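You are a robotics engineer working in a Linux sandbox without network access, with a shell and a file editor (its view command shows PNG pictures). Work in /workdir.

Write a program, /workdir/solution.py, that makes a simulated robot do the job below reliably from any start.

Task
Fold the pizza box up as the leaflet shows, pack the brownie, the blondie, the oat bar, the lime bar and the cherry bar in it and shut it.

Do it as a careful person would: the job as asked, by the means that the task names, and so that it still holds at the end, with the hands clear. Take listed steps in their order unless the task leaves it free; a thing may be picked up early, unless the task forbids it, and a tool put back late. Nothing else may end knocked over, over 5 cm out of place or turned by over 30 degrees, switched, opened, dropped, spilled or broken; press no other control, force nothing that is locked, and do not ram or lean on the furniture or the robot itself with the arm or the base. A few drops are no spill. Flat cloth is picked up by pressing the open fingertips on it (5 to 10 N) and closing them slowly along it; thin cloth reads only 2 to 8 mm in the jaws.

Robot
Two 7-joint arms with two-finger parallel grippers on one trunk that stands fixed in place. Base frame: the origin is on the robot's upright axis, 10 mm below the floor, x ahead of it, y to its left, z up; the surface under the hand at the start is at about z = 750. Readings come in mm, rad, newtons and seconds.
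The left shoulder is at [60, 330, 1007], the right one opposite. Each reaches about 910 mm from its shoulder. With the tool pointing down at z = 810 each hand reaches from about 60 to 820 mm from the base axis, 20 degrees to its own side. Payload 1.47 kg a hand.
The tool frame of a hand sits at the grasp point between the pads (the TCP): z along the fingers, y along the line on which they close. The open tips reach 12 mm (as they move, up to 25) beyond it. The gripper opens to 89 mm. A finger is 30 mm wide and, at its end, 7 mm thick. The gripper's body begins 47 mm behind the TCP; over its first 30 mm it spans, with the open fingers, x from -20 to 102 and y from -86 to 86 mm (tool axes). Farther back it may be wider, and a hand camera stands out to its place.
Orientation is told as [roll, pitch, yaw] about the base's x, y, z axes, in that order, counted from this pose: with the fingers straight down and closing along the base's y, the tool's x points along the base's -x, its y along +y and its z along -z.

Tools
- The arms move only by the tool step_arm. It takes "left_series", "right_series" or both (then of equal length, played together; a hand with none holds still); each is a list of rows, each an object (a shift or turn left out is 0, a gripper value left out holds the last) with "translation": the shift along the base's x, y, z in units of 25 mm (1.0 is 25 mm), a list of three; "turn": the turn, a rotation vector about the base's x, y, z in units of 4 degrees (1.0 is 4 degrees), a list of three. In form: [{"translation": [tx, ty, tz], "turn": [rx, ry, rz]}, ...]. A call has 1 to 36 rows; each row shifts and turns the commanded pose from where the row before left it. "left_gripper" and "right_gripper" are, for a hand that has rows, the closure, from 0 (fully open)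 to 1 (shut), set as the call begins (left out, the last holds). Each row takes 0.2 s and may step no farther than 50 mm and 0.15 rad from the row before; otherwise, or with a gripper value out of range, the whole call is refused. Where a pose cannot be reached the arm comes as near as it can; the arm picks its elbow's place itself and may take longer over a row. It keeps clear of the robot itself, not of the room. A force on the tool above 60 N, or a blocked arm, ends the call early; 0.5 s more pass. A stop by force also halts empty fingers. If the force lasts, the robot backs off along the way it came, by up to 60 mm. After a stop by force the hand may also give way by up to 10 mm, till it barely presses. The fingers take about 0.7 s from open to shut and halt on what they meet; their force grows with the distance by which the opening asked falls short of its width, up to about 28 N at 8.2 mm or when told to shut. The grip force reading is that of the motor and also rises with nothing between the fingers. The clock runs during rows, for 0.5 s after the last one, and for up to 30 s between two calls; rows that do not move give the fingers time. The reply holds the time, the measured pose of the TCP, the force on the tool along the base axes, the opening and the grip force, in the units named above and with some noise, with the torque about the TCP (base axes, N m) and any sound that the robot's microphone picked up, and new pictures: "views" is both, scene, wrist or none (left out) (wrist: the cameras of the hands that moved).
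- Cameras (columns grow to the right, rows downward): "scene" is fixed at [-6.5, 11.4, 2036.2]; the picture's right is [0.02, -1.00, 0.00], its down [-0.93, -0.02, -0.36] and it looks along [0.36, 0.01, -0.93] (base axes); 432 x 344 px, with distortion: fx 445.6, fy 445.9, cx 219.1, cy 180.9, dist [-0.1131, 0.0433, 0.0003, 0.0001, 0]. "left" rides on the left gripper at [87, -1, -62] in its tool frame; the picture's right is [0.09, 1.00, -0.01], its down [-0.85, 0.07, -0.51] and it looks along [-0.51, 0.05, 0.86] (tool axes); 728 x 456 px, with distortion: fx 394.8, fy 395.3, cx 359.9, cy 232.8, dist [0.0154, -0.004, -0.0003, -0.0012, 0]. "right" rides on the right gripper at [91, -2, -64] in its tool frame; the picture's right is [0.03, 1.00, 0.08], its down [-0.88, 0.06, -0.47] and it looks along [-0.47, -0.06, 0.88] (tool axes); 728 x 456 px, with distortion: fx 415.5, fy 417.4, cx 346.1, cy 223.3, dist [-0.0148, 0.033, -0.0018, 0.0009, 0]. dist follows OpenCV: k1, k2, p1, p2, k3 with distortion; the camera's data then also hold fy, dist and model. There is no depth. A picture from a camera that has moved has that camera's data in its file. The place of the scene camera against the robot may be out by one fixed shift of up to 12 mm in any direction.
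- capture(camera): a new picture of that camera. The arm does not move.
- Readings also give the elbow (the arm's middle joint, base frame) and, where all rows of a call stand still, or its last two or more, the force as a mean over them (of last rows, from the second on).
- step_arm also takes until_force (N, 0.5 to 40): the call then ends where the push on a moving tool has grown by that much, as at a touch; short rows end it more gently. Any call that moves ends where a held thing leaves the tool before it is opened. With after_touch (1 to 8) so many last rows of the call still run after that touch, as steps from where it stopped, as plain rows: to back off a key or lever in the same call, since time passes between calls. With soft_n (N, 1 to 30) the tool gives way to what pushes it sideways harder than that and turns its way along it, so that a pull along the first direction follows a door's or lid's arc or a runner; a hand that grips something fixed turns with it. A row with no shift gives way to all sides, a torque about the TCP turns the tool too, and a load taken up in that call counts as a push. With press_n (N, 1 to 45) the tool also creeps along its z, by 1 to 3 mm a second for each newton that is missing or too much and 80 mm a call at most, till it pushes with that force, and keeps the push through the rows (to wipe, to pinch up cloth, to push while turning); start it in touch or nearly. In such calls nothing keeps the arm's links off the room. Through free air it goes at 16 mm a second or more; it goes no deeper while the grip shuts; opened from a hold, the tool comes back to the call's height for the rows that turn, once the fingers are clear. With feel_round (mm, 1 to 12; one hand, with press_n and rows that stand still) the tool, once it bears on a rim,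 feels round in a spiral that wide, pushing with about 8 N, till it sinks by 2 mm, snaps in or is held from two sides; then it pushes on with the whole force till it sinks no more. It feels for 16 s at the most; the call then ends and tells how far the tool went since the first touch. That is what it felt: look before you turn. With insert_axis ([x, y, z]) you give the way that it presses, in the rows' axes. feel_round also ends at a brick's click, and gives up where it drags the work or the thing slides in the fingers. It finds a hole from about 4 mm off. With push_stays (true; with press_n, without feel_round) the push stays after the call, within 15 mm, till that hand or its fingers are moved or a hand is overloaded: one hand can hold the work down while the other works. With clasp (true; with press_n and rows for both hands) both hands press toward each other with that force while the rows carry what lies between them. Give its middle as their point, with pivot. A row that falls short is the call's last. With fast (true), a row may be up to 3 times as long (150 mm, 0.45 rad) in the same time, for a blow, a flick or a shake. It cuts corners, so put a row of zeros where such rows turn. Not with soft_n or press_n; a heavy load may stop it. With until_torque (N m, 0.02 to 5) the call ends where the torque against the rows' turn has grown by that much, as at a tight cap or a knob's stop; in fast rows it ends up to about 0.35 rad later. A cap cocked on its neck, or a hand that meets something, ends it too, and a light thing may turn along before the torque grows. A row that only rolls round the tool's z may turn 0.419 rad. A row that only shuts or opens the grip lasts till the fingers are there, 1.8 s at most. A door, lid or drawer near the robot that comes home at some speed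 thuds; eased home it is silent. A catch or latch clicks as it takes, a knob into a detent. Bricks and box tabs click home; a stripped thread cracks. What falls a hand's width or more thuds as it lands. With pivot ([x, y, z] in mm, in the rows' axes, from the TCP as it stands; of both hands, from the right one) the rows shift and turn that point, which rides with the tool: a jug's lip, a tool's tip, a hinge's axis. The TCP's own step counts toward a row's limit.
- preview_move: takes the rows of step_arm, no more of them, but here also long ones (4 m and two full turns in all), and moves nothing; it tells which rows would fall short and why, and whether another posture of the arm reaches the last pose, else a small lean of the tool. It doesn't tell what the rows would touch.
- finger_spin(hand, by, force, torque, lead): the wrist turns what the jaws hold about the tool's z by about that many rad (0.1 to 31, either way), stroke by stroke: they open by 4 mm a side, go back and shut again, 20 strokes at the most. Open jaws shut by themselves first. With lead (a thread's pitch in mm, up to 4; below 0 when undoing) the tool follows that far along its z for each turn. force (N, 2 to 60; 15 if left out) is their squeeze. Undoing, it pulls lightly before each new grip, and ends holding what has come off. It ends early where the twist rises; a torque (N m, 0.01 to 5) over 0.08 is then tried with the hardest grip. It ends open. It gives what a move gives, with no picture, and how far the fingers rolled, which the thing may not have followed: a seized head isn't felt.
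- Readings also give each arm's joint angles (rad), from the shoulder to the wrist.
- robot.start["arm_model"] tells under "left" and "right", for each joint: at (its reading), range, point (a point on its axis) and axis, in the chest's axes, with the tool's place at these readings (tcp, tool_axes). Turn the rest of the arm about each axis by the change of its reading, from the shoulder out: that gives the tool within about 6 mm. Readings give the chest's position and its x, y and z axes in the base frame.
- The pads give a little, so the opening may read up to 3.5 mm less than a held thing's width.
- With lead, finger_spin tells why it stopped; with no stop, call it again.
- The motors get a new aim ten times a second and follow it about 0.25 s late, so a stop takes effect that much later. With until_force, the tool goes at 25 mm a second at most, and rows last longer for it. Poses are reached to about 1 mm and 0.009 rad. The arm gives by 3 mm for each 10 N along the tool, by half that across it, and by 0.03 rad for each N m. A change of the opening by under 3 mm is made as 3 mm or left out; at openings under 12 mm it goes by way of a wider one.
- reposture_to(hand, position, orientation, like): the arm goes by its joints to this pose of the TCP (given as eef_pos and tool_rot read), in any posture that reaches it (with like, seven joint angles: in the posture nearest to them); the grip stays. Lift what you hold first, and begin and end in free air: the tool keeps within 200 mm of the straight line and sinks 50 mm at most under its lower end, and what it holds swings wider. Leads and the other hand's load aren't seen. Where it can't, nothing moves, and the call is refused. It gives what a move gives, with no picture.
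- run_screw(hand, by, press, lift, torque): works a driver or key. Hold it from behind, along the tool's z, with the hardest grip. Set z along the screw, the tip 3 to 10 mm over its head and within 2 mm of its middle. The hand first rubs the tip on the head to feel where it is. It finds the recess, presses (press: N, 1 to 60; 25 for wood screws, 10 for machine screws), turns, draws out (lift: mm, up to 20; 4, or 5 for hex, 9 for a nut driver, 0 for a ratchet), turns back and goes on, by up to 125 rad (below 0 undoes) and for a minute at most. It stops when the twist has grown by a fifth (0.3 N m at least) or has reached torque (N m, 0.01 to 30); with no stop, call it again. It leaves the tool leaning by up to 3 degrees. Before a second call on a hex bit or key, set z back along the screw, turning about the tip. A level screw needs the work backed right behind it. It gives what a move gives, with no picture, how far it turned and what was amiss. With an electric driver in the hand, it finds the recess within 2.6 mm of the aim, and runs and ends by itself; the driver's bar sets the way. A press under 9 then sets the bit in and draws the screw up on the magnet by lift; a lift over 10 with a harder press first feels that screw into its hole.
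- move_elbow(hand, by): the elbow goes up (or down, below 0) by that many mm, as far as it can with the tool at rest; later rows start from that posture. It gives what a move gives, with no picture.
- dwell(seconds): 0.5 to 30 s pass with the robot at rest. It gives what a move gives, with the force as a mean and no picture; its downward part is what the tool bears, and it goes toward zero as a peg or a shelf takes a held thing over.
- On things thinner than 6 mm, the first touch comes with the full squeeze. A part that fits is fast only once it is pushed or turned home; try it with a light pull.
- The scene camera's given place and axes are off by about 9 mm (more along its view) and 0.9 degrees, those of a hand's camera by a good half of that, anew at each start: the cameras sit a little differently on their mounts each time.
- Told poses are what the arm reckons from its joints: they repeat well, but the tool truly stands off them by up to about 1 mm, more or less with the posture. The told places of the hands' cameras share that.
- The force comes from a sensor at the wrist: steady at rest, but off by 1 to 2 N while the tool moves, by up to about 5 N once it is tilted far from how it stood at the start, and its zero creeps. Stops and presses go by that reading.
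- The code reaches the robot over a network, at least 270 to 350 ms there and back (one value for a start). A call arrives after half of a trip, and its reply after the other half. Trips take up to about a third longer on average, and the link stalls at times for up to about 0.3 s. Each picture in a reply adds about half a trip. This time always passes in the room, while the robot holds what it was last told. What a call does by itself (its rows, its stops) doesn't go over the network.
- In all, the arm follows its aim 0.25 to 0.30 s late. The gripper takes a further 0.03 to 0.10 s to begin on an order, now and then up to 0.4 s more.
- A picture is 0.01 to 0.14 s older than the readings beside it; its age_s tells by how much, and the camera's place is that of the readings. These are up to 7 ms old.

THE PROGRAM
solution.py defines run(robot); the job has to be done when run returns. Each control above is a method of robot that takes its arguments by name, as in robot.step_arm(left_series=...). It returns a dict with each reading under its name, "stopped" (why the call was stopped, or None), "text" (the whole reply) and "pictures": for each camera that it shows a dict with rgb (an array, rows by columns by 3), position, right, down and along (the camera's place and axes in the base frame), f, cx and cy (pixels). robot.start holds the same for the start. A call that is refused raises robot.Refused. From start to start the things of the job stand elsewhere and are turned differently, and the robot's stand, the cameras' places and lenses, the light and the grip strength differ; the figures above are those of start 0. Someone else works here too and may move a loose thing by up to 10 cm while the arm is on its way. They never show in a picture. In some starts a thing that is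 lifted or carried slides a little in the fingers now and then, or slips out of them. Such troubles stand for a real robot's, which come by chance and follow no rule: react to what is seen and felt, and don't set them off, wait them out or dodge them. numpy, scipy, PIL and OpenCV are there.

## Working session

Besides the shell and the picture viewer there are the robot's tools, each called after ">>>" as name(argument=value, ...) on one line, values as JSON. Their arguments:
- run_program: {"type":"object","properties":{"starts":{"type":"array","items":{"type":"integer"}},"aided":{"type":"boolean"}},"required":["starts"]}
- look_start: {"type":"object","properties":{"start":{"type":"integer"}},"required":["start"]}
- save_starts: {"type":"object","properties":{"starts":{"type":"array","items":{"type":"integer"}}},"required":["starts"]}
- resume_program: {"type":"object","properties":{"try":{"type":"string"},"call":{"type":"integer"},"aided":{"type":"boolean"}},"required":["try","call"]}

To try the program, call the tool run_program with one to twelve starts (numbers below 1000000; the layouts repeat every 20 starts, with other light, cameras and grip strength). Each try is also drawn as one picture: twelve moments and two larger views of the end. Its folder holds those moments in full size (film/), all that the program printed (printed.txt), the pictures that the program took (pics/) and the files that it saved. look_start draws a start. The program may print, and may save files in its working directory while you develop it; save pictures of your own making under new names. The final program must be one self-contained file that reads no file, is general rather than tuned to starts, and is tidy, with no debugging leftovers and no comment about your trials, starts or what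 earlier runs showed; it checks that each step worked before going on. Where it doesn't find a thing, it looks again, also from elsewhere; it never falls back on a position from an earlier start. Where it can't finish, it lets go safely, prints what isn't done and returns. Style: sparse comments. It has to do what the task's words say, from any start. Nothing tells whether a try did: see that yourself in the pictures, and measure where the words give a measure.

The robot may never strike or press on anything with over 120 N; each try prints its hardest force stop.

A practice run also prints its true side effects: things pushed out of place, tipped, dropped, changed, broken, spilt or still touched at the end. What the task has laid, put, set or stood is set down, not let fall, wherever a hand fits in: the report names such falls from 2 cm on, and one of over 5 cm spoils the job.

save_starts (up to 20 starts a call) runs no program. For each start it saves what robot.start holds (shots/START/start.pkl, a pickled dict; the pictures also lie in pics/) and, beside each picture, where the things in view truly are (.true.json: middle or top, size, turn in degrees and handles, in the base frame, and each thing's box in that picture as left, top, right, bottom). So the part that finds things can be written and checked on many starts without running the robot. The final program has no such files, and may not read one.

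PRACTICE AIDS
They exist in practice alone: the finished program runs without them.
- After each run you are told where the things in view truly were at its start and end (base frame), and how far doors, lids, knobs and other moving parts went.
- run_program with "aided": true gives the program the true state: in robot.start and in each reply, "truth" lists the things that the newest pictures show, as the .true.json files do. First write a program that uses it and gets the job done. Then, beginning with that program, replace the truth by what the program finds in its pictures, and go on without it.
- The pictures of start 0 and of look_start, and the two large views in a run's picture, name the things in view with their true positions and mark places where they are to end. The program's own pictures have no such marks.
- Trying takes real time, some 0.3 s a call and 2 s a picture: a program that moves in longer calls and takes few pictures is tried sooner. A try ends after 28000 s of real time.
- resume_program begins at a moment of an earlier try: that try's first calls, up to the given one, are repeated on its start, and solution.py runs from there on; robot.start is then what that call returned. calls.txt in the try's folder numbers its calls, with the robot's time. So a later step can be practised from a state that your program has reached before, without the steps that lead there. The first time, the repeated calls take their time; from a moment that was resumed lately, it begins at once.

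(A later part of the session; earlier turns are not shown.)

```bash
cd /workdir && cat dev/pack.py dev/spot.py dev/bars.py
```

```text
BARS = 5
SLOTS = [(-31, 0), (-31, -53), (-31, 53), (31, -31), (31, 31), *product((-35, -31, 0, 31, 35), range(-56, 57, 4))]
CARRY = 70
WATCH = {'left': vec(550, 350, 1100, 0, 0, 255), 'right': vec(520, -420, 1100, 0, 0, -255)}


def hand_points(opening):
    """Corners of the fingers, the gripper's body and its camera, in tool axes."""
    tip, half = tip_reach(opening), opening / 2
    parts = [(x, half + out, tip - back) for x in (-15, 0, 15) for out, back in ((0, 0), (7, 0), (9, 15), (16, 22), (22, 40))]
    parts += [(x, half + 42, -47) for x in (-20, 20)] + [(x, 25, z) for x, z in ((102, -47), (120, -80), (-45, -110))]
    return np.array([(x, s * y, z) for x, y, z in parts for s in (-1, 1)])


class Grasp:
    """A hold on two sides of a bar; the hand may lean about its closing line, away from its camera."""

    def __init__(self, hand, bar, yaw, lean):
        self.hand, self.bar, self.yaw, self.lean = hand, bar, yaw, lean
        self.opening = bar.size[0] + 14

    def pose(self, place, yaw):
        """The pose that holds the bar level with its foot at place."""
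        return Frame(*place, yaw).pose((-4 * sind(self.lean), 0, 4 + 15 * sind(self.lean)), lean=(self.lean, 0),
                                       opening=self.bar.size[0])

    def above(self, height):
        return self.pose(self.bar.place + (0, 0, height), self.yaw)


class Job(Folding):
    def __init__(self, robot):
        super().__init__(robot)
        self.contents, self.slipped = [], False

    @property
    def packed(self):
        return [Block(*self.box.world(place), self.box.yaw + yaw, size) for place, yaw, size in self.contents]

    def count_in(self, bar):
        self.contents.append((self.box.local(bar.place), bar.frame.yaw - self.box.yaw, bar.size))

    def bars_at(self, views, allowed, height):
        bars, missing = [], BARS - len(self.packed)
        for spot in bar_spots(views, self.box.origin[2] + height, allowed, missing + 3):
            foot = height if height == CARD or self.slab.distance(spot) < 3 else 0
            bar = fit_bar(views, vec(*spot, self.box.origin[2] + foot))
            if bar.quality > 0.5 and all(other.distance(bar.place) > 10 for other in bars + self.packed):
                bars.append(bar)
        return sorted(bars, key=lambda bar: -bar.quality)[:missing]

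    def loose_bars(self, attempt):
        """The bars that lie outside the box and, if some are missing there, those that have slipped into it."""
        x, aside = ((430, 210), (500, 130), (460, 320))[attempt % 3]
        self.arms.both({hand: vec(x, aside * s, 1070, 9, 0, 0) for hand, s in SIGN.items()},
                       openings=dict.fromkeys(HANDS, FULL_OPEN))
        views, cells = self.locate(), lifted(TABLE, 0)
        for view in views:
            view.tray = self.box
        near = (self.slab.distance(TABLE) < 170) & (self.leaflet.local(cells)[..., 0] < -10)
        bars = self.bars_at(views, near & ~covered(self.box, self.folds, 10), SLAB_HEIGHT)
        if len(bars) + len(self.packed) == BARS or not self.slipped:
            return bars, []
        vacant = np.all([inside_tray(self.box, cells) > 15] + [bar.distance(TABLE) > 15 for bar in self.packed], 0)
        return bars, self.bars_at(views, vacant, CARD)[:1]

    def clearance(self, grasp, bars):
        pose = grasp.above(0)
        points = pose[:3] + hand_points(grasp.opening) @ axes_of(pose).T
        x, y, z = self.box.local(points).T
        rim_height = 53 + np.maximum(0, y - FLOOR_Y) * self.lid_height() / 260
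        gaps = [0.5 * z - self.leaflet.local(points)[:, 0] - 8,
                np.max([np.abs(x) - 90, np.abs(y - 110) - 205, z - rim_height, inside_tray(self.box, points)], 0) - 3]
        gaps += [np.maximum(bar.distance(points), 3 * (points[:, 2] - bar.place[2] - bar.size[2]))
                 for bar in bars if bar is not grasp.bar]
        return np.min(gaps)

    def choose_grasp(self, wanted, bars):
        a, options = self.arms, [(-np.inf, 0, None)]
        for bar, (hand, s), quarter, lean in product(wanted, SIGN.items(), range(4), (0, 10, 18, 26, 34)):
            azimuth = a.azimuth(hand, bar.place)
            twist = (s * (bar.frame.yaw + 90 * quarter - azimuth)) % 360
            grasp = Grasp(hand, bar, azimuth + s * twist, lean)
            pose = grasp.above(0)
            stretch = np.linalg.norm(pose[:2] - 260 * axes_of(pose)[:2, 2] - a.shoulder(hand))
            gap = self.clearance(grasp, bars)
            if 25 < twist < 325 and stretch < 695 and gap > -3:
                options.append((min(gap, 10) - lean / 8 - stretch / 100 - abs(twist - 180) / 300, len(options), grasp))
        return max(options)[2]

    def free_slot(self, bars):
        taken = vec(*product((-23, 0, 23), repeat=2), *product((-34, 34), (-15, 0, 15)))

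        def room(slot):
            return min([2] + [bar.distance(self.box.world(lifted(taken + slot, 0))).min() for bar in bars])

        slot = max(SLOTS, key=room)
        if room(slot) < -2:
            raise Failure('no place is free in the box')
        return slot

    def squeeze(self, grasp):
        """Shuts the fingers in small steps till they hold the bar lightly."""
        a, opening = self.arms, grasp.bar.size[0] + 0.5
        for _ in range(7):
            force = min(a.grip(grasp.hand, opening) for _ in range(2))
            self.note('grip %.1f' % (opening - grasp.bar.size[0]))
            if force > 2.2:
                return
            a.grip(grasp.hand, opening + 4)
            opening -= np.clip((3.3 - force) / 1.6, 0.7, 1.8)
        raise Failure('the fingers found no bar')

    def holds(self, hand):
        return self.arms.last[hand + '_grasp_force'] > 0.8

    def pick(self, grasp):
        a, hand, F = self.arms, grasp.hand, self.box
        other = HANDS[hand == 'left']
        midway = F.world((*np.clip(F.local(grasp.bar.place)[:2], -150, (110, 150)), 230))
        a.both({other: WATCH[other], hand: grasp.pose(midway, grasp.yaw)}, openings={other: 0, hand: grasp.opening})
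        a.move(hand, grasp.above(150), grasp.above(60))
        bar = fit_bar(self.look(tray=F), grasp.bar.place)
        self.note('hover', bar=bar)
        if bar.quality < 0.5 or np.linalg.norm(bar.place - grasp.bar.place) > 6:
            raise Failure('the bar is no longer where it was seen')
        grasp.yaw += wrap(bar.frame.yaw - grasp.yaw, 90)
        grasp.bar = bar
        a.move(hand, grasp.above(28))
        a.settle(hand)
        a.move(hand, grasp.above(0), until_force=4)
        self.squeeze(grasp)

    def set_down(self, grasp, place, yaw):
        a, hand = self.arms, grasp.hand
        a.move(hand, grasp.pose(place + (0, 0, 62), yaw), grasp.pose(place + (0, 0, 33), yaw), step=12)
        a.settle(hand)
        a.move(hand, grasp.pose(place, yaw), touch=True, until_force=6)
        self.note('set')
        if a.measured(hand)[2] - grasp.pose(place, yaw)[2] > 8 or not self.holds(hand):
            raise Failure('the bar was not set down')
        a.grip(hand, a.opening(hand) + 8)
        a.move(hand, grasp.pose(place + (0, 0, 37), yaw), step=10)
        a.move(hand, grasp.pose(place + (0, 0, 127), yaw))

    def carry_in(self, grasp, x, y):
        a, hand, F = self.arms, grasp.hand, self.box
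        off_lid = grasp.lean > 5 and y > 10
        yaw = (270 if off_lid else 90) if hand == self.rear else (-90 if off_lid else -270)
        start = F.local(grasp.bar.place)
        a.move(hand, grasp.above(CARRY - start[2]), grasp.pose(F.world((min(start[0], 170), 0, CARRY)), grasp.yaw), step=20)
        turns = np.linspace(grasp.yaw, F.yaw + F.mirror * yaw, 6)
        a.move(hand, *[grasp.pose(F.world((x, min(y, 10), CARRY)), t) for t in turns],
               grasp.pose(F.world((x, y, CARRY)), turns[-1]), step=20)
        with suppress(Failure):
            self.locate()
        if np.linalg.norm(self.box.origin - F.origin) < 6:
            self.box = F
        place = self.box.world((x, y, CARD))
        self.set_down(grasp, place, self.box.yaw + F.mirror * yaw)
        return Block(*place, self.box.yaw, grasp.bar.size)

    def pack_bar(self, attempt):
        a = self.arms
        outside, strays = self.loose_bars(attempt)
        bars = outside + strays + self.packed
        grasp = self.choose_grasp(strays or outside, bars)
        if not grasp:
            if not strays:
                raise Failure('no bar can be reached' if outside else 'no more bars are to be seen')
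            return self.count_in(strays[0])
        slot = self.free_slot([bar for bar in bars if bar is not grasp.bar])
        self.pick(grasp)
        try:
            bar = self.carry_in(grasp, *slot)
        except Failure:
            self.slipped = True
            if self.holds(grasp.hand):
                self.lift(grasp.hand)
                a.move(grasp.hand, grasp.above(80), step=20)
                self.set_down(grasp, grasp.bar.place, grasp.yaw)
            raise
        seen = fit_bar(self.look(tray=self.box), bar.place)
        self.note('packed', bar=seen)
        if seen.quality < 0.25:
            self.slipped = True
            raise Failure('the bar is not to be seen in its place')
        self.count_in(bar)
        self.lift(grasp.hand, z=230)


def rectangle(x0, x1, y0, y1):
    return vec((x0, y0), (x1, y0), (x1, y1), (x0, y1))


def strongest_line(field, nearest, farthest):
    """A frame on the line across the table along which the field is highest."""
    along = vec(0, 1, 0) * np.arange(-550, 450, 10.0)[:, None]
    lines = [Frame(x, 0, 0, yaw) for x in np.arange(nearest, farthest, CELL) for yaw in np.arange(-16, 16.1, 0.5)]
    cells = (np.array([line.world(along)[:, :2] for line in lines]) - TABLE[0, 0]) / CELL
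    return lines[np.argmax(np.nanmean(sample(field, cells[..., ::-1]), 1))]


def near_edge(views, box):
    field = from_above(views, box.origin[2], lambda rgb: np.tanh(np.hypot(slopes(4 * light(rgb), 1.0)[0],
                                                                         slopes(8 * tint(rgb), 1.0)[0])))
    field[covered(box, {}, 12)] = np.nan
    return strongest_line(field, 175, max(200, box.origin[0] - 40))


def leaflet_foot(views, slab):
    field = from_above(views, slab.place[2] - SLAB_HEIGHT, lambda rgb: np.tanh(slopes(4 * light(rgb), 1.0)[0]))
    return strongest_line(field * (slab.frame.local(lifted(TABLE, 0))[..., 0] > 0), slab.place[0], slab.place[0] + 200)


def covered(box, folds, margin):
    """The table's cells under the box."""
    image = np.zeros(TABLE.shape[:2], np.uint8)
    for polygon in box_polygons(folds):
        cv2.fillPoly(image, [np.int32((box.world(polygon)[:, :2] - TABLE[0, 0])[:, ::-1] / CELL + 0.5)], 1)
    return cv2.distanceTransform(1 - image, cv2.DIST_L2, 5) * CELL <= margin


def clutter(views, box, slab, edge):
    busy = from_above(views, box.origin[2], lambda rgb: np.hypot(*slopes(light(rgb), 0.7)) > 0.16) > 0.45
    busy &= ~covered(box, {}, 16) & (edge.local(lifted(TABLE, 0))[..., 0] > 20) & (slab.distance(TABLE) > 25)
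    busy = cv2.morphologyEx(np.uint8(busy), cv2.MORPH_CLOSE, np.ones((9, 9)))
    return np.float32(busy + 4 * (slab.distance(TABLE) < 2))


def work_place(box, edge, busy, shoulders):
    """The nearest frame in which the box leaves the hands room and lies in easy reach of both."""
    room = [rectangle(-150, 150, -160, 310), rectangle(-178, 178, -25, 25), rectangle(-165, 165, 215, 295),
            rectangle(-95, 95, -240, 400), rectangle(-55, 55, -345, 490)]
    options = []
    for yaw in np.r_[np.arange(-16, 17, 2.0), box.yaw]:
        frame = Frame(0, 0, 0, yaw, box.mirror)

        def at(x, y):
            return TABLE + frame.world((x, y, 0))[:2]

        cost = 0.5 * cv2.filter2D(busy, -1, stamp(room, frame, 261), borderType=cv2.BORDER_CONSTANT)
        for x, y in ((-115, -130), (-100, 330)):
            cost += np.maximum(0, -edge.local(lifted(at(x, y), 0))[..., 0]) ** 2 / 10
        for shoulder, x, y in ((0, 0, 185), (0, -145, 240), (0, 135, -100), (1, 155, 0), (1, 145, 275)):
            cost += np.maximum(0, np.linalg.norm(at(x, y) - shoulders[shoulder], axis=-1) - 630) ** 2 / 200
        cost += np.maximum(0, 320 - np.linalg.norm(at(0, 380) - shoulders[1], axis=-1)) ** 2 / 200
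        cost += np.maximum(0, np.abs(at(0, 550)[..., 1]) - 505) ** 2 / 350
        cost += ((TABLE[..., 0] - 440) / 50) ** 2 + (yaw / 8) ** 2 + np.linalg.norm(TABLE - box.origin[:2], axis=-1) / 60
        options.append((cost.min(), *TABLE.reshape(-1, 2)[cost.argmin()], box.origin[2], yaw))
    return Frame(*min(options)[1:], box.mirror)


SLAB_HEIGHT = 12.0
SQUARE = vec((1, -1), (1, 1), (-1, 1), (-1, -1)) / 2


class Block:
    """An upright cuboid: a bar, or the top of the slab."""

    def __init__(self, x, y, z, yaw, size):
        self.frame, self.size = Frame(x, y, z, yaw), vec(*size)
        self.place, self.quality = self.frame.origin, 0.0

    def footprint(self, margin=0.0):
        return self.frame.world(lifted(SQUARE * (self.size[:2] + 2 * margin), 0))[:, :2]

    def distance(self, points):
        return np.max(np.abs(self.frame.local(lifted(points[..., :2], 0))[..., :2]) - self.size[:2] / 2, -1)

    def silhouette(self, view):
        """Points of the visible outline, as fractions of the size, and the outward normals in the picture."""
        corners = np.vstack([lifted(SQUARE, 0), lifted(SQUARE, 1)])
        uv = view.project(self.frame.world(corners * self.size))
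        hull = cv2.convexHull(np.float32(uv), returnPoints=False)[:, 0]
        points, normals = [np.zeros((0, 3))], [np.zeros((0, 2))]
        for a, b in zip(hull, np.roll(hull, -1)):
            count = int(min(np.linalg.norm(uv[b] - uv[a]) / view.scale(self.place) / 4, 60))
            points.append(np.linspace(corners[a], corners[b], count + 2)[1:-1])
            normals.append(np.tile(unit((uv[b] - uv[a])[::-1] * (1, -1)), (count, 1)))
        points, normals = np.vstack(points), np.vstack(normals)
        seen = view.shows(self.frame.world(points * self.size))
        return points[seen], normals[seen]


def fit_block(views, images, make, prior, spread, reach, contrast):
    """Fits the numbers from which make builds a block to the edges in the images."""

    def misses(x):
        block = make(*x)
        return np.concatenate([np.sum((view.project(block.frame.world(points * block.size)) - found) * normals, 1)
                               for view, points, normals, found, _ in marks])

    def residuals(x, scale):
        m = misses(x)
        return np.r_[weight * m / np.hypot(m, scale), (x - prior) / spread]

    x = prior = vec(*prior)
    for span in (reach, reach * 0.7, reach * 0.4, 2.5):
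        block, marks = make(*x), []
        for view, image in zip(views, images):
            points, normals = block.silhouette(view)
            at = block.frame.world(points * block.size)
            marks.append((view, points, normals, *edges(image, view.project(at), normals, np.maximum(3, span * view.scale(at)))))
        weight = np.clip(np.concatenate([m[4] for m in marks]) / contrast - 0.3, 0, 1)
        x = least_squares(residuals, x, args=(span * 0.5,), method='lm', ftol=1e-3).x
    block = make(*x)
    tolerance = np.concatenate([np.full(len(m[1]), max(1.0, 1.3 * m[0].scale(block.place))) for m in marks])
    block.quality = np.sum(weight * (np.abs(misses(x)) < tolerance)) / (len(weight) + 8)
    return block


def fit_bar(views, place):
    def make(x, y, yaw, width, height):
        return Block(x, y, place[2], yaw, (width, width, height))

    images = [cake(view.rgb) for view in views]
    fits = [fit_block(views, images, make, (*place[:2], yaw, 43.5, 22), (40, 40, 90, 2.5, 2.5), 10, 15) for yaw in (0, 30, 60)]
    return max(fits, key=lambda bar: bar.quality)


def bar_spots(views, z, allowed, count):
    """The places that look most like a bar from above."""
    cakes = from_above(views, z + 12, lambda rgb: cake(rgb) / np.percentile(rgb, 90) + 0.5)
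    soft = cv2.blur(cakes, (3, 3))
    ring = [np.roll(soft, (round(9 * cosd(a)), round(9 * sind(a))), (0, 1)) for a in range(0, 360, 20)]
    score = (cv2.blur(cakes, (9, 9)) - np.percentile(ring, (30, 75), axis=0).mean(0)) * allowed
    spots = []
    while len(spots) < count and score.max() > 0.08:
        spots.append(TABLE.reshape(-1, 2)[score.argmax()])
        score[np.linalg.norm(TABLE - spots[-1], axis=-1) < 38] = 0
    return spots


def find_slab(views, box):
    def make(x, y, yaw, length, width):
        return Block(x, y, z, yaw, (width, length, 0))

    z = box.origin[2] + SLAB_HEIGHT
    rough = search(views, z, lambda rgb: 5 * light(rgb), [SQUARE * (74, 420)], blur=1.0,
                   allowed=TABLE[..., 0] > box.origin[0])
    return fit_block(views, [light(view.rgb) for view in views], make, (*rough.origin[:2], rough.yaw, 420, 74),
                     (30, 30, 10, 30, 3), 30, 0.1)
```

```bash
cd /workdir && cat dev/aid.py dev/dbg.py dev/mka.sh dev/res.sh dev/ed.py dev/lab.py dev/show.py
```

```text
import pickle, traceback
REC = []
say = print
LOG = open('log.txt', 'w')
def print(*a, **k): say(*a, **k, file=LOG, flush=True)
def squash(r):
    r = {k: v for k, v in r.items() if k not in ('text', 'arm_model')}
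    r['pictures'] = {c: dict(p, rgb=cv2.imencode('.png', p['rgb'])[1]) for c, p in r['pictures'].items()}
    return r

HEARD = []
class Spy:
    def __init__(self, robot): self.r = robot
    def __getattr__(self, k):
        f = getattr(self.r, k)
        if k not in ('step_arm', 'dwell', 'reposture_to'): return f
        def g(**kw):
            r = f(**kw); HEARD.extend(l for l in r['text'].split('\n') if 'heard' in l)
            if r['left_elbow'][1] > 368: HEARD.append('ELBOW %d' % r['left_elbow'][1])
            return r
        return g

class Dev(Job):
    def __init__(self, robot): super().__init__(Spy(robot))
    cheat = False; stage = ''; T = {}; quiet = ()
    def look(self, cameras=None, tray=None):
        rs = [(c, {**self.arms.last, **self.robot.capture(camera=c)}) for c in cameras or self.cameras]
        self.T = {t['name']: t for c, r in rs for t in r.get('truth') or []}
        REC.append(dict(stage=self.stage, shots=[(c, squash(r)) for c, r in rs], T=self.T, mounts=dict(self.mounts), folds=dict(self.folds),
                        box=self.box and (*self.box.origin, self.box.yaw, self.box.mirror), state=self.state(), time=self.arms.last['time_s']))
        return [View(c, r, self.mounts[c], tray) for c, r in rs]
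    def state(self):
        f = lambda F: F and (*F.origin, F.yaw, F.mirror)
        b = lambda B: B and (*B.place, B.frame.yaw, tuple(B.size))
        return dict(goal=f(self.goal), leaflet=f(self.leaflet), slab=b(self.slab), packed=[b(x) for x in self.packed], cameras=self.cameras, springy=self.springy)
    def locate(self, *free, **kw):
        before, folds = self.box, dict(self.folds)
        try: out = super().locate(*free, **kw)
        except Failure: print('  L%d lost %.2f' % (len(REC) - 1, self.match)); raise
        finally: REC[-1]['free'] = free
        G = true_frame(self.T, self.box.origin[2])
        print('  L%d t=%.0f ok %.2f' % (len(REC) - 1, self.arms.last['time_s'], self.match), 'moved %.1f' % apart(before, self.box),
              G and 'err %s %.1f' % (G.local(self.box.origin)[:2], self.box.yaw - G.yaw), self.changes(), *['%s:%.0f' % (''.join(w[0] for w in n.split()), self.folds[n]) for n in free + ('lid',) * ('back' in free)])
        self.seen = dict(self.folds)
        if self.cheat:
            self.folds = folds
            if G and apart(G, self.box) > 3: self.box = G
        return out
    def truly(self, *names):
        print('  seen', {n: round(self.seen[n], 1) for n in names})
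        return [self.told[dict(back='bw', lid='lid')[n]] for n in names]
    told = {}
    def changes(self):
        now = {s: self.T['pizza box ' + n]['now'] for n, s in SHORT.items() if 'pizza box ' + n in self.T}
        new = {s: v for s, v in now.items() if abs(v - self.told.get(s, 0)) > 1.5}
        self.told = {**self.told, **new}
        return ' '.join('%s=%.0f' % kv for kv in new.items())
    def note(self, tag, look=False, bar=None):
        a, F = self.arms, self.box
        if look: self.look()
        elif bar is None and not tag.startswith('grip') and 'truth' in self.robot.start: self.T = truth(self.robot, [self.front if tag in ('pried', 'raised', 'over', 'low', 'home', 'latched', 'half', 'in', 'gape 6', 'away') else self.rear])
        if bar is not None:
            T = [t for n, t in self.T.items() if not n.startswith('pizza')]
            t = min(T, key=lambda t: np.linalg.norm(bar.place[:2] - t['centre'][:2])) if T else None
            print(' ', tag, F.local(bar.place), 'q %.2f' % bar.quality, t and (t['name'], bar.place[:2] - t['centre'][:2], round(wrap(bar.frame.yaw - t['yaw'], 90)), bar.size[::2] - t['size'][::2]))
        elif tag.startswith('grip'): print('  ', tag, '%.1f' % max(a.last[h + '_grasp_force'] for h in HANDS), end='')
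        else: print(' ', tag, *['%s F%s' % (F.local(a.tip(h)), np.int32(np.round(a.force(h) @ F.axes))) for h in (self.front, self.rear) if F.local(a.tip(h))[2] < 85 or np.linalg.norm(a.force(h)) > 2.5], self.changes(), HEARD[:] or ''); HEARD.clear()

def dev_run(job, first=0, last=99, tries=None):
    for title, step in STEPS[first:last + 1]:
        for attempt in range(tries or ATTEMPTS):
            job.stage = step; print(step, attempt or '')
            try:
                if attempt: job.recover(attempt)
                job.make_room()
                getattr(job, step)(attempt)
                if step == 'survey' and job.T:
                    G = true_frame(job.T); print('  err', G.local(job.box.origin), job.cameras, 'slab', job.slab.place, job.slab.size, round(job.slab.quality, 2), 'goal', job.goal.origin, job.goal.yaw, 'leaflet', job.leaflet.origin[0], job.leaflet.yaw)
                break
            except Exception as e:
                say('FAILED', step, attempt, repr(e)[:110]); print('FAILED', repr(e)[:150], [(f.name, f.lineno) for f in traceback.extract_tb(e.__traceback__)][1:-2], [l[:400] for l in job.arms.last['text'].split('\n') if 'reach' in l]); job.note('failed', True)
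                if not isinstance(e, (Failure, job.robot.Refused)): attempt = 99; break
        else: attempt = 99
        if attempt == 99: say('GAVE UP'); job.withdraw(); break
    else: say('DONE')
    pickle.dump(REC, open('rec.pkl', 'wb'))


def restore(robot, r):
    j = Dev(robot); a = j.arms; s = r['state']
    a.aim = {h: a.aim[h] - a.give(h, a.force(h)) for h in HANDS}
    j.mounts = {c: vec(*m) for c, m in r['mounts'].items()}; j.folds = dict(r['folds']); j.box = Frame(*r['box'])
    j.front, j.rear = HANDS[::-j.box.mirror]; a.level = j.box.origin[2]
    j.springy = s.get('springy', ())
    j.goal, j.leaflet, j.slab, j.cameras = Frame(*s.get('goal', r['box'])), Frame(*s['leaflet']), Block(*s['slab']), s['cameras']
    for b in s['packed']: j.count_in(Block(*b))
    return j



np.set_printoptions(precision=1, suppress=True, linewidth=200)
PIV = {'back wall': (0, 91.5), 'front wall': (0, -91.5), 'left side': (-86.5, 0), 'right side': (86.5, 0)}
PIV2 = {'lid': (0, 139.7), 'lid flap': (0, 313), 'left lid wing': (-81.7, 226.5), 'right lid wing': (81.7, 226.5)}
SHORT = {'left side': 'Ls', 'right side': 'Rs', 'left front ear': 'Lfe', 'right front ear': 'Rfe', 'left back ear': 'Lbe', 'right back ear': 'Rbe', 'front wall': 'fw', 'wall top': 'wt',
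         'inner wall': 'iw', 'back wall': 'bw', 'lid': 'lid', 'left lid wing': 'Lw', 'right lid wing': 'Rw', 'lid flap': 'fl'}

def truth(robot, cams=('scene',)):
    T = {}
    for c in cams:
        for t in robot.capture(camera=c).get('truth') or []: T[t['name']] = t
    return T

def angles(T):
    return ' '.join('%s=%.1f' % (s, T['pizza box ' + n]['now']) for n, s in SHORT.items() if 'pizza box ' + n in T and abs(T['pizza box ' + n]['now']) > .7)

def true_frame(T, z=None):
    A = []; B = []
    if 'pizza box' in T: A.append((0, 0)); B.append(T['pizza box']['centre'][:2])
    piv = dict(PIV)
    if abs(T.get('pizza box back wall', {}).get('now', 9)) < 2 and abs(T.get('pizza box lid', {}).get('now', 9)) < 2: piv.update(PIV2)
    for n, q in piv.items():
        if 'pizza box ' + n in T: A.append(q); B.append(T['pizza box ' + n]['pivot'][:2])
    if len(A) < 2: return None
    A = np.array(A, float); B = np.array(B, float)
    a = (A - A.mean(0)) @ [1, 1j]; b = (B - B.mean(0)) @ [1, 1j]
    w = np.angle((b * a.conj()).sum())
    c = B.mean(0) @ [1, 1j] - np.exp(1j * w) * (A.mean(0) @ [1, 1j])
    w = np.degrees(w)
    return Frame(c.real, c.imag, T['pizza box']['foot_top_z'][0] if z is None else z, wrap(w, 180), 1 if abs(w) < 90 else -1)

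def preview(a, hand, *poses):
    rows = []; here = a.aim[hand]
    for pose in poses:
        n = int(abs(pose[5] - here[5]) // 90 + 1)
        for p in [here + (pose - here) * i / n for i in range(1, n + 1)]:
            rows.append({'translation': ((p[:3] - here[:3]) / 25).tolist(), 'turn': (Rotation.from_matrix(axes_of(p) @ axes_of(here).T).as_rotvec(degrees=True) / 4).tolist()}); here = p
    return a.robot.preview_move(**{hand + '_series': rows})

#!/bin/bash
cd /workdir; dev/mk.sh core model view see bars spot scene fold pack main dbg aid
#!/bin/bash
# usage: res.sh RUN look first [last] (0 survey 1 crease_sides 2 sides 3 ears 4 crease_front 5 lock 6 crease_wings 7 back 8 flap 9 wings 10-14 bars 15 shut)
cd /workdir
(python3 dev/st.py $1 $2; echo "def run(robot): dev_run(restore(robot, STATE), $3, ${4:-99})") | dev/mka.sh
def sub(name, *pairs):
    path = '/workdir/dev/%s.py' % name
    s = open(path).read()
    for a, b in pairs:
        assert s.count(a) == 1, (a, s.count(a))
        s = s.replace(a, b)
    open(path, 'w').write(s)
def between(name, a, b, new):
    path = '/workdir/dev/%s.py' % name
    s = open(path).read()
    i = s.index(a); j = s.index(b, i) if b else len(s)
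    open(path, 'w').write(s[:i] + new + s[j:])
import sys,pickle,glob,time; sys.path.insert(0,'/workdir/dev')
from shots import load
import os
for _f in ('core','dbg','model','view','see','bars','spot'):
    if os.path.exists(f'/workdir/dev/{_f}.py'): exec(compile(open(f'/workdir/dev/{_f}.py').read(),_f,'exec'))
def recs(path): return pickle.load(open(path+'/rec.pkl','rb'))
def tru(r): return {t['name']:t for t in r.get('truth') or []}
NAMES=('brownie','blondie','oat bar','lime bar','cherry bar')
def shot(i):
    s,T=load(i); F=true_frame(T); F.origin[2]-=.3; M=pickle.load(open('/workdir/dev/mounts.pkl','rb'))[i]
    for k in range(i%20,80,20):
        for n,t in load(k)[1].items(): T.setdefault(n,t)
    return [View(c,s,M[c]) for c in ('left','right','scene')],F,T
def draw(o,F,folds,scale=1):
    im=np.uint8(o.view.picture['rgb'])[:,:,::-1].copy()
    im=cv2.resize(im,None,fx=scale,fy=scale,interpolation=cv2.INTER_AREA if scale<1 else cv2.INTER_CUBIC)
    m=getattr(o,'matched',np.ones(len(o.flat),bool))
    for p,k in zip(o.view.project(o.points(F,folds)),m): cv2.circle(im,tuple(np.int32(((p+.5)*scale-.5)*8)),9,(255,0,0) if k else (0,0,255),-1,cv2.LINE_AA,3)
    return im if o.view.camera=='scene' else im[::-1,::-1]
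def sheet(ims,cols,path='/workdir/v/b.png'):
    W=max(i.shape[1] for i in ims);H=max(i.shape[0] for i in ims)
    ims=[cv2.copyMakeBorder(np.ascontiguousarray(i),0,H-i.shape[0],0,W-i.shape[1],0) for i in ims]
    while len(ims)%cols: ims.append(np.zeros_like(ims[0]))
    cv2.imwrite(path,np.vstack([np.hstack(ims[i:i+cols]) for i in range(0,len(ims),cols)]))
def views_of(r,mounts=None):
    out=[]
    for c,s in r['shots']:
        s=dict(s,pictures={k:dict(p,rgb=cv2.imdecode(p['rgb'],1)) for k,p in s['pictures'].items()})
        out.append(View(c,s,(mounts or r['mounts'])[c]))
    return out
# usage: show.py run:look[:cams] ... draws the outline at the TRUE folds (red = no edge there)
exec(open('/workdir/dev/lab.py').read())
def true_folds(r,mirror):
    T=r['T']; f=dict(r['folds'])
    m={'front':'front wall','top':'wall top','inner':'inner wall','back':'back wall','lid':'lid','flap':'lid flap'}
    for at,lr in zip(('near','far'),('left','right')[::mirror]):
        m.update({at+' side':lr+' side',at+' front ear':lr+' front ear',at+' back ear':lr+' back ear',at+' wing':lr+' lid wing'})
    for k,v in m.items():
        if 'pizza box '+v in T: f[k]=T['pizza box '+v]['now']
    return f
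if __name__=='__main__':
    ims=[]
    for a in sys.argv[1:]:
        run,i,*c=a.split(':'); r=recs('/workdir/runs/'+run)[int(i)]; G=true_frame(r['T'],r['box'][2]); f=true_folds(r,G.mirror)
        print(a,{k:round(v) for k,v in f.items() if abs(v-r['folds'][k])>3})
        for v in views_of(r):
            if v.camera[0] in (c[0] if c else 'lr'):
                o=Outline(v,G,f); o.measure(G,f,3.0); o.matched=o.sharp; ims.append(draw(o,G,f,0.8 if v.camera!='scene' else 1.06))
    sheet(ims,2)
```

```bash
cd /workdir && ls runs/102_start21; tail -n 32 runs/102_start21/log.txt | cut -c1-220 | sed 's/  */ /g'
```

```text
calls.txt
film
film.png
log.txt
pics
printed.txt
rec.pkl
solution.py
pack_bar 
 L49 t=1133 ok 0.50 moved 7.1 err [ 0.6 -1.6] 0.2 
 hover [247.7 114.2 12. ] q 0.77 ('lime bar', array([-0.7, 0.2]), -1, array([-1.7, -0.7]))
 grip 0.5 19.5 grip -0.9 19.9 L51 t=1168 ok 0.47 moved 5.3 err [ 1.1 -0.7] 0.9 
 set [31. 31.2 7.3] F[-1 -1 -1] 
 packed [29.8 30.4 3. ] q 0.74 ('lime bar', array([-1. , -0.1]), 0, array([-3.2, 2.8]))
shut_lid 
 L53 t=1202 ok 0.67 moved 5.3 err [-1.3 0.2] -0.5 b:5 l:9
 under [ -2.1 -98.9 46.9] F[-1 -1 20] [ -0.4 312.9 29.3] F[ 0 -1 -1] 
 lid 50 [ -2.1 -98.9 46.9] F[-1 -1 20] bw=91 lid=48 
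 ridge [ 13.2 -110.3 49.7] F[-3 -6 51] [-4. 90.5 43.7] F[-4 5 40] bw=86 lid=25 
 half [ -0.2 -105.2 60.7] F[-1 0 -1] [-11.7 98.6 17.5] F[-1 -1 -1] bw=59 
 in [ -0.4 -92.7 54.5] F[-1 0 0] [-11.7 98.6 17.5] F[ 0 -1 -1] 
 gape 6 [ -0.2 -92.9 54.8] F[-1 0 0] [-12. 98.1 16.7] F[-1 -1 -1] bw=57 
 away [-12.2 98. 16.8] F[-1 -1 -1] 
 home [-12. 97.6 15.5] F[-1 0 -1] 
 off [ 0.3 84.8 68.5] F[-1 -1 -1] 
 L54 t=1276 ok 0.66 moved 115.6 err [ 0.6 -0.4] 0.2 lid=21 b:42 l:24
 L55 t=1288 ok 0.67 moved 4.5 err [-1.1 0.8] -0.4 b:43 l:22
FAILED Failure('the back stands at 43 degrees') [] []
 failed 
shut_lid 1
 L57 t=1310 ok 0.74 moved 2.7 err [-0.3 -1. ] -0.1 b:39 l:28
 L58 lost 0.29
FAILED Failure('the box is not to be seen') [('make_room', 1029), ('slide_by_wall', 1011), ('approach', 806)] []
 failed lid=25 
shut_lid 2
 L60 t=1351 ok 0.72 moved 0.5 err [-0.3 -0.4] 0.1 bw=44 lid=21 b:50 l:14
 L61 t=1365 ok 0.33 moved 4.2 err [-0. 0.3] -0.8 lid=24
 L62 lost 0.07
FAILED Failure('the box is not to be seen') [('make_room', 1029), ('slide_by_wall', 1019)] []
 failed bw=65 lid=26 
```

```bash
cd /workdir && for s in 17 19 12 11; do echo == $s; grep -A13 '^shut_lid' runs/102_start$s/log.txt | cut -c1-200 | sed 's/  */ /g'; done
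```

```text
== 17
shut_lid 
 L50 t=1198 ok 0.64 moved 1.9 err [-1. 1.5] 0.3 b:19 l:0
 under [ -1.9 -98.5 47.8] F[-2 0 23] [ 0.8 312.2 29.6] F[0 0 0] 
 lid 50 [ -1.8 -98.5 47.8] F[-2 0 22] bw=91 lid=48 
 ridge [ -0. -107. 25.6] F[0 0 1] [-0.8 86.3 52.2] F[-3 1 40] bw=87 lid=77 
 half [ 0.2 -105.4 61.9] F[ 1 -1 0] [-0.5 88. 52.1] F[-3 4 41] Lbe=91 Rbe=92 fl=79 
 in [ 0.3 -91.7 56.4] F[ 1 -2 0] [-0.3 88. 52.1] F[-3 3 41] fl=99 
 gape 6 [ -0.7 -93.9 54.3] F[ 0 -5 1] [-0.2 86.5 50.7] F[-2 5 39] Lbe=89 Rbe=90 lid=86 fl=96 
 away [-0.1 86.3 50.4] F[-1 2 38] lid=88 fl=90 
 home [ 0.2 83.5 50.2] F[ 1 2 39] bw=90 lid=92 
 off [ 0.6 84.5 69.9] F[ 0 -1 0] bw=88 lid=95 fl=85 
 L51 t=1272 ok 0.78 moved 5.0 err [0.1 1.7] 0.1 b:89 l:95
== 19
shut_lid 
 L50 t=1159 ok 0.57 moved 2.7 err [ 1.1 -0.6] -0.0 b:4 l:11
 under [ -3.2 -99.5 46.6] F[-1 -1 22] [ -0.4 312.7 29.4] F[ 1 1 -1] 
 lid 50 [ -3.1 -99.6 46.6] F[-1 -1 22] bw=90 lid=49 
 ridge [ -0.6 -107.1 25.5] F[0 0 0] [-1.4 87.3 51.3] F[-1 0 40] Lbe=90 lid=74 
 half [ -0.8 -105.3 61.1] F[ 0 -2 0] [-1.4 88.3 51.5] F[-1 3 41] fl=82 
 in [ -0.8 -92.8 56.2] F[ 1 -2 0] [-1.4 88.6 51.5] F[-1 3 41] fl=101 
 gape 6 [ -1.2 -95.4 53.8] F[ 1 -6 0] [-0.9 87.6 50.8] F[-2 6 42] lid=84 fl=99 
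 away [-0.9 87.1 50.6] F[ 0 4 40] fl=94 
 home [-0.8 86.9 50.8] F[ 0 8 45] lid=92 fl=89 
 off [ 0.2 86.2 69.7] F[ 1 1 -1] bw=89 fl=87 
 L51 t=1235 ok 0.66 moved 3.2 err [-0.9 -0.2] -0.0 Ls=90 b:88 l:98
== 12
shut_lid 
 L50 t=1167 ok 0.63 moved 2.5 err [ 2.4 -0.3] -0.2 b:7 l:6
 under [ -3. -99.7 46.8] F[-1 -2 23] [ -1. 311.7 29.1] F[ 0 0 -1] ['ELBOW 438', 'ELBOW 400']
 lid 50 [ -3. -99.7 46.8] F[-1 -2 22] bw=91 lid=49 
 ridge [ -0.2 -107.3 24.8] F[ 0 -1 0] [-1.4 87.3 51.8] F[-1 1 39] bw=88 lid=77 
 half [ -0.7 -106.2 61.2] F[ 0 -3 0] [-1.6 88.7 51.7] F[-2 3 40] Lbe=93 Rbe=93 bw=86 fl=77 
 in [ -0.5 -93.2 55. ] F[ 0 -3 0] [-1.6 88.6 51.7] F[-1 3 39] fl=97 
 gape 6 [ -0.5 -95.1 53.8] F[ 1 -6 1] [-1.2 87.3 50.8] F[-1 7 40] Lbe=91 Rbe=91 lid=87 fl=91 
 away [-1.4 86.2 50.6] F[ 1 3 38] bw=88 
 home [-1.4 83.9 50.2] F[ 2 4 40] bw=90 lid=92 fl=89 
 off [-0.9 84.7 69.5] F[ 0 0 -1] bw=88 lid=94 fl=85 
FAILED Failure('stopped in row 18 (left hand): the arm was blocked (forearm on something outside); the commanded pose is now the measured one') [('shut_lid', 1311), ('approach', 805)] []
 failed ['ELBOW 444']
shut_lid 1
 L52 t=1254 ok 0.79 moved 2.4 err [ 1.4 -0.4] 0.1 b:87 l:96
 L53 t=1265 ok 0.75 moved 1.8 err [ 1.9 -0.4] -0.2 b:87 l:95
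== 11
shut_lid 
 L46 t=1087 ok 0.64 moved 1.3 err [-0.1 0.9] -0.2 b:4 l:10
 under [ -3. -98.9 47.1] F[-4 -1 24] [ 0.1 313.2 29.6] F[ 0 0 -1] ['ELBOW 408']
 lid 50 [ -2.9 -99.1 47.1] F[-4 -1 24] bw=91 lid=48 
 ridge [ -0.2 -107.3 24.7] F[ 0 -2 0] [-1. 86.6 53.3] F[-2 -4 38] Lbe=89 Rbe=89 bw=86 lid=78 
 half [ -0.2 -105.7 60.7] F[-1 -2 1] [-1. 86.9 53.3] F[-2 -2 38] fl=76 
 in [ 0.2 -93.3 55.3] F[ 0 -3 0] [-0.9 87. 53.3] F[-2 -2 38] fl=96 
 gape 6 [ -0. -94.3 54.2] F[ 0 -4 1] [-0.7 85.6 51.3] F[-2 2 36] lid=87 Lw=99 Rw=99 fl=90 
 away [-0.7 85.5 51.2] F[-1 1 36] 
 home [-0.5 83.7 50.6] F[ 0 3 37] bw=89 lid=93 fl=87 
 off [ 0.5 85.5 70.4] F[-1 -1 -1] bw=88 lid=95 fl=85 
 L47 t=1161 ok 0.82 moved 2.5 err [0.4 0.3] -0.0 b:87 l:96
```

```bash
cd /workdir && for s in 7 11; do echo == $s; sed -n '/^pack_bar/,/^shut_lid/p' runs/102_start$s/log.txt | cut -c1-200 | sed 's/  */ /g'; done; cat runs/102_start11/printed.txt | head
```

```text
== 7
pack_bar 
 L24 t=736 ok 0.77 moved 4.2 err [-0.7 -0.1] -0.1 
 hover [ 240.9 -144.3 0. ] q 0.33 ('brownie', array([ 5.4, -1.4]), -4, array([ 1.4, -0. ]))
FAILED Failure('the bar is no longer where it was seen') [] []
 failed [ 240.7 -142.3 68.2] F[0 0 1] 
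pack_bar 1
 L27 t=773 ok 0.77 moved 0.3 err [-0.7 -0.5] -0.2 b:6 l:9
 L28 t=782 ok 0.84 moved 1.1 err [-0.5 -0.3] 0.0 
 hover [232.3 -56. 12. ] q 0.86 ('cherry bar', array([-0.6, -1.9]), 0, array([-1.5, -0.9]))
 grip 0.5 22.2 grip -0.4 22.5 L30 t=820 ok 0.76 moved 2.6 err [ 1.2 -0.6] 0.3 
 set [-30.9 -1. 7.1] F[0 0 0] 
 packed [-30.3 -0.2 3. ] q 0.81 ('cherry bar', array([0.2, 0.9]), 0, array([-1.9, -0.5]))
pack_bar 
 L32 t=843 ok 0.79 moved 1.4 err [-0.5 -0.1] -0.1 
 hover [ 240.6 -144.2 0. ] q 0.33 ('brownie', array([ 5.3, -1.3]), -4, array([1.7, 0. ]))
FAILED Failure('the bar is no longer where it was seen') [] []
 failed [ 240.8 -142.9 66.3] F[0 0 0] 
pack_bar 1
 L35 t=881 ok 0.78 moved 0.6 err [-0.5 -0.3] -0.1 b:7 l:9
 L36 t=890 ok 0.81 moved 1.1 err [-0.7 -0.3] 0.1 
 hover [ 237.6 -143.9 0. ] q 0.34 ('brownie', array([ 2.6, -0.6]), 4, array([0.3, 0.9]))
FAILED Failure('the bar is no longer where it was seen') [] []
 failed [ 239.6 -147.3 64.5] F[0 0 0] 
pack_bar 2
 L39 t=926 ok 0.81 moved 1.5 err [ 0.4 -0.6] -0.1 b:5 l:10
 L40 t=934 ok 0.82 moved 0.4 err [ 0.3 -0.5] -0.1 
 hover [ 235.7 -144.6 0. ] q 0.31 ('brownie', array([ 1.3, -1.8]), 4, array([-0.5, 0.7]))
FAILED Failure('the bar is no longer where it was seen') [] []
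 failed [ 236.6 -144.5 67.7] F[0 0 1] 
== 11
pack_bar 
 L24 t=741 ok 0.83 moved 2.7 err [ 0.1 -0.7] -0.3 
 hover [ 196.9 -110.9 12. ] q 0.76 ('lime bar', array([-2.3, -0.6]), 0, array([-0.9, 0.2]))
 grip 0.5 17.4 grip -1.0 16.8 L26 t=776 ok 0.74 moved 5.0 err [ 0.5 -0.4] 0.4 
 set [-31.1 -0.1 7.5] F[0 0 0] 
 packed [-32.4 -2.2 3. ] q 0.65 ('lime bar', array([-1.5, 0.5]), 0, array([-1.3, -0.3]))
pack_bar 
 L28 t=794 ok 0.72 moved 2.7 err [-0.2 0.2] 0.1 
 L29 t=807 ok 0.66 moved 1.9 err [0.9 1.3] 0.5 
 L30 t=818 ok 0.77 moved 4.1 err [-0.8 0.4] 0.0 
 hover [223.3 -31.5 12. ] q 0.73 ('cherry bar', array([-2. , -1.5]), 0, array([-0.3, -1. ]))
 grip 0.5 16.9 grip -1.2 17.2 grip -2.1 17.1 L32 t=856 ok 0.75 moved 3.1 err [0.1 2.1] 0.2 
 set [-31.2 -52.6 7.1] F[0 0 0] 
 packed [-32.1 -59.7 3. ] q 0.59 ('cherry bar', array([-1.9, -5.1]), 0, array([-2.7, 0.4]))
pack_bar 
 L34 t=880 ok 0.76 moved 0.5 err [-0.6 0.3] -0.0 
 hover [246. 214.3 12. ] q 0.74 ('oat bar', array([-0.5, 1.3]), 1, array([-3.2, -2.9]))
 grip 0.5 16.9 L36 t=911 ok 0.68 moved 1.5 err [-0.4 0.3] 0.0 
 set [-31.3 52.9 6.9] F[ 0 0 -1] 
 packed [-32.1 52.7 3. ] q 0.83 ('oat bar', array([-0.2, 0.8]), 1, array([-2.9, -2. ]))
pack_bar 
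 L38 t=934 ok 0.76 moved 0.5 err [-0.6 0.3] 0.1 
 hover [232.7 145.4 12. ] q 0.70 ('blondie', array([0.3, 2.1]), 0, array([ 0. , -2.4]))
 grip 0.5 16.5 grip -1.3 16.3 grip -2.0 16.6 L40 t=970 ok 0.68 moved 2.3 err [0.2 1.6] 0.1 
 set [ 31.1 -31.7 6.5] F[ 0 0 -2] ['ELBOW 456']
 packed [ 30.5 -31.1 3. ] q 0.82 ('blondie', array([0.1, 2. ]), 0, array([ 1.4, -3.8]))
pack_bar 
 L42 t=993 ok 0.79 moved 1.7 err [-0.6 0.1] -0.2 
 hover [218. 71.8 12. ] q 0.76 ('brownie', array([-0.2, 0.8]), 0, array([-3.1, -2.9]))
 grip 0.5 16.7 grip -1.3 16.8 grip -2.7 17.2 grip -3.7 16.4 grip -4.8 17.5 grip -6.2 16.8 grip -7.0 16.4 L44 t=1051 ok 0.66 moved 2.1 err [-0.3 0.1] -0.0 
 set [31.2 31.4 6.7] F[ 0 -1 -2] ['ELBOW 482']
 packed [30.4 26.9 3. ] q 0.67 ('brownie', array([-1.1, -0.5]), 0, array([-6.2, 1.3]))
shut_lid 
DONE
```

```bash
cd /workdir && awk '{print}' runs/102_start11/calls.txt | awk -F' ' '{print}' | grep -n '' | sed -n '1,3p' | cut -c1-300; grep -n -E ' 10[0-5][0-9]\.[0-9]' runs/102_start11/calls.txt | cut -c1-220 | head -50
```

```text
1:1 1.5 s reposture_to
2:2 3.4 s reposture_to
3:3 5.2 s step_arm
488:488 1003.9 s step_arm
489:489 1006.2 s step_arm
490:490 1006.7 s capture
491:491 1007.2 s capture
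492:492 1007.8 s capture
493:493 1009.6 s step_arm
494:494 1011.6 s step_arm
495:495 1012.9 s step_arm
496:496 1014.1 s step_arm
497:497 1015.7 s step_arm
498:498 1017.7 s step_arm
499:499 1018.9 s step_arm
500:500 1020.0 s step_arm
501:501 1021.7 s step_arm
502:502 1023.0 s step_arm
503:503 1024.1 s step_arm
504:504 1025.3 s step_arm
505:505 1027.4 s step_arm
506:506 1029.1 s step_arm
507:507 1030.2 s step_arm
508:508 1031.3 s step_arm
509:509 1032.7 s step_arm
510:510 1033.8 s step_arm
511:511 1035.1 s step_arm
512:512 1036.9 s step_arm
513:513 1038.0 s step_arm
514:514 1039.1 s step_arm
515:515 1040.7 s step_arm
516:516 1042.6 s step_arm
517:517 1044.3 s step_arm
518:518 1047.0 s step_arm
519:519 1050.7 s step_arm
520:520 1051.3 s capture
521:521 1051.9 s capture
522:522 1052.5 s capture
523:523 1054.7 s step_arm
524:524 1056.9 s step_arm
525:525 1057.4 s capture
526:526 1058.9 s step_arm
```

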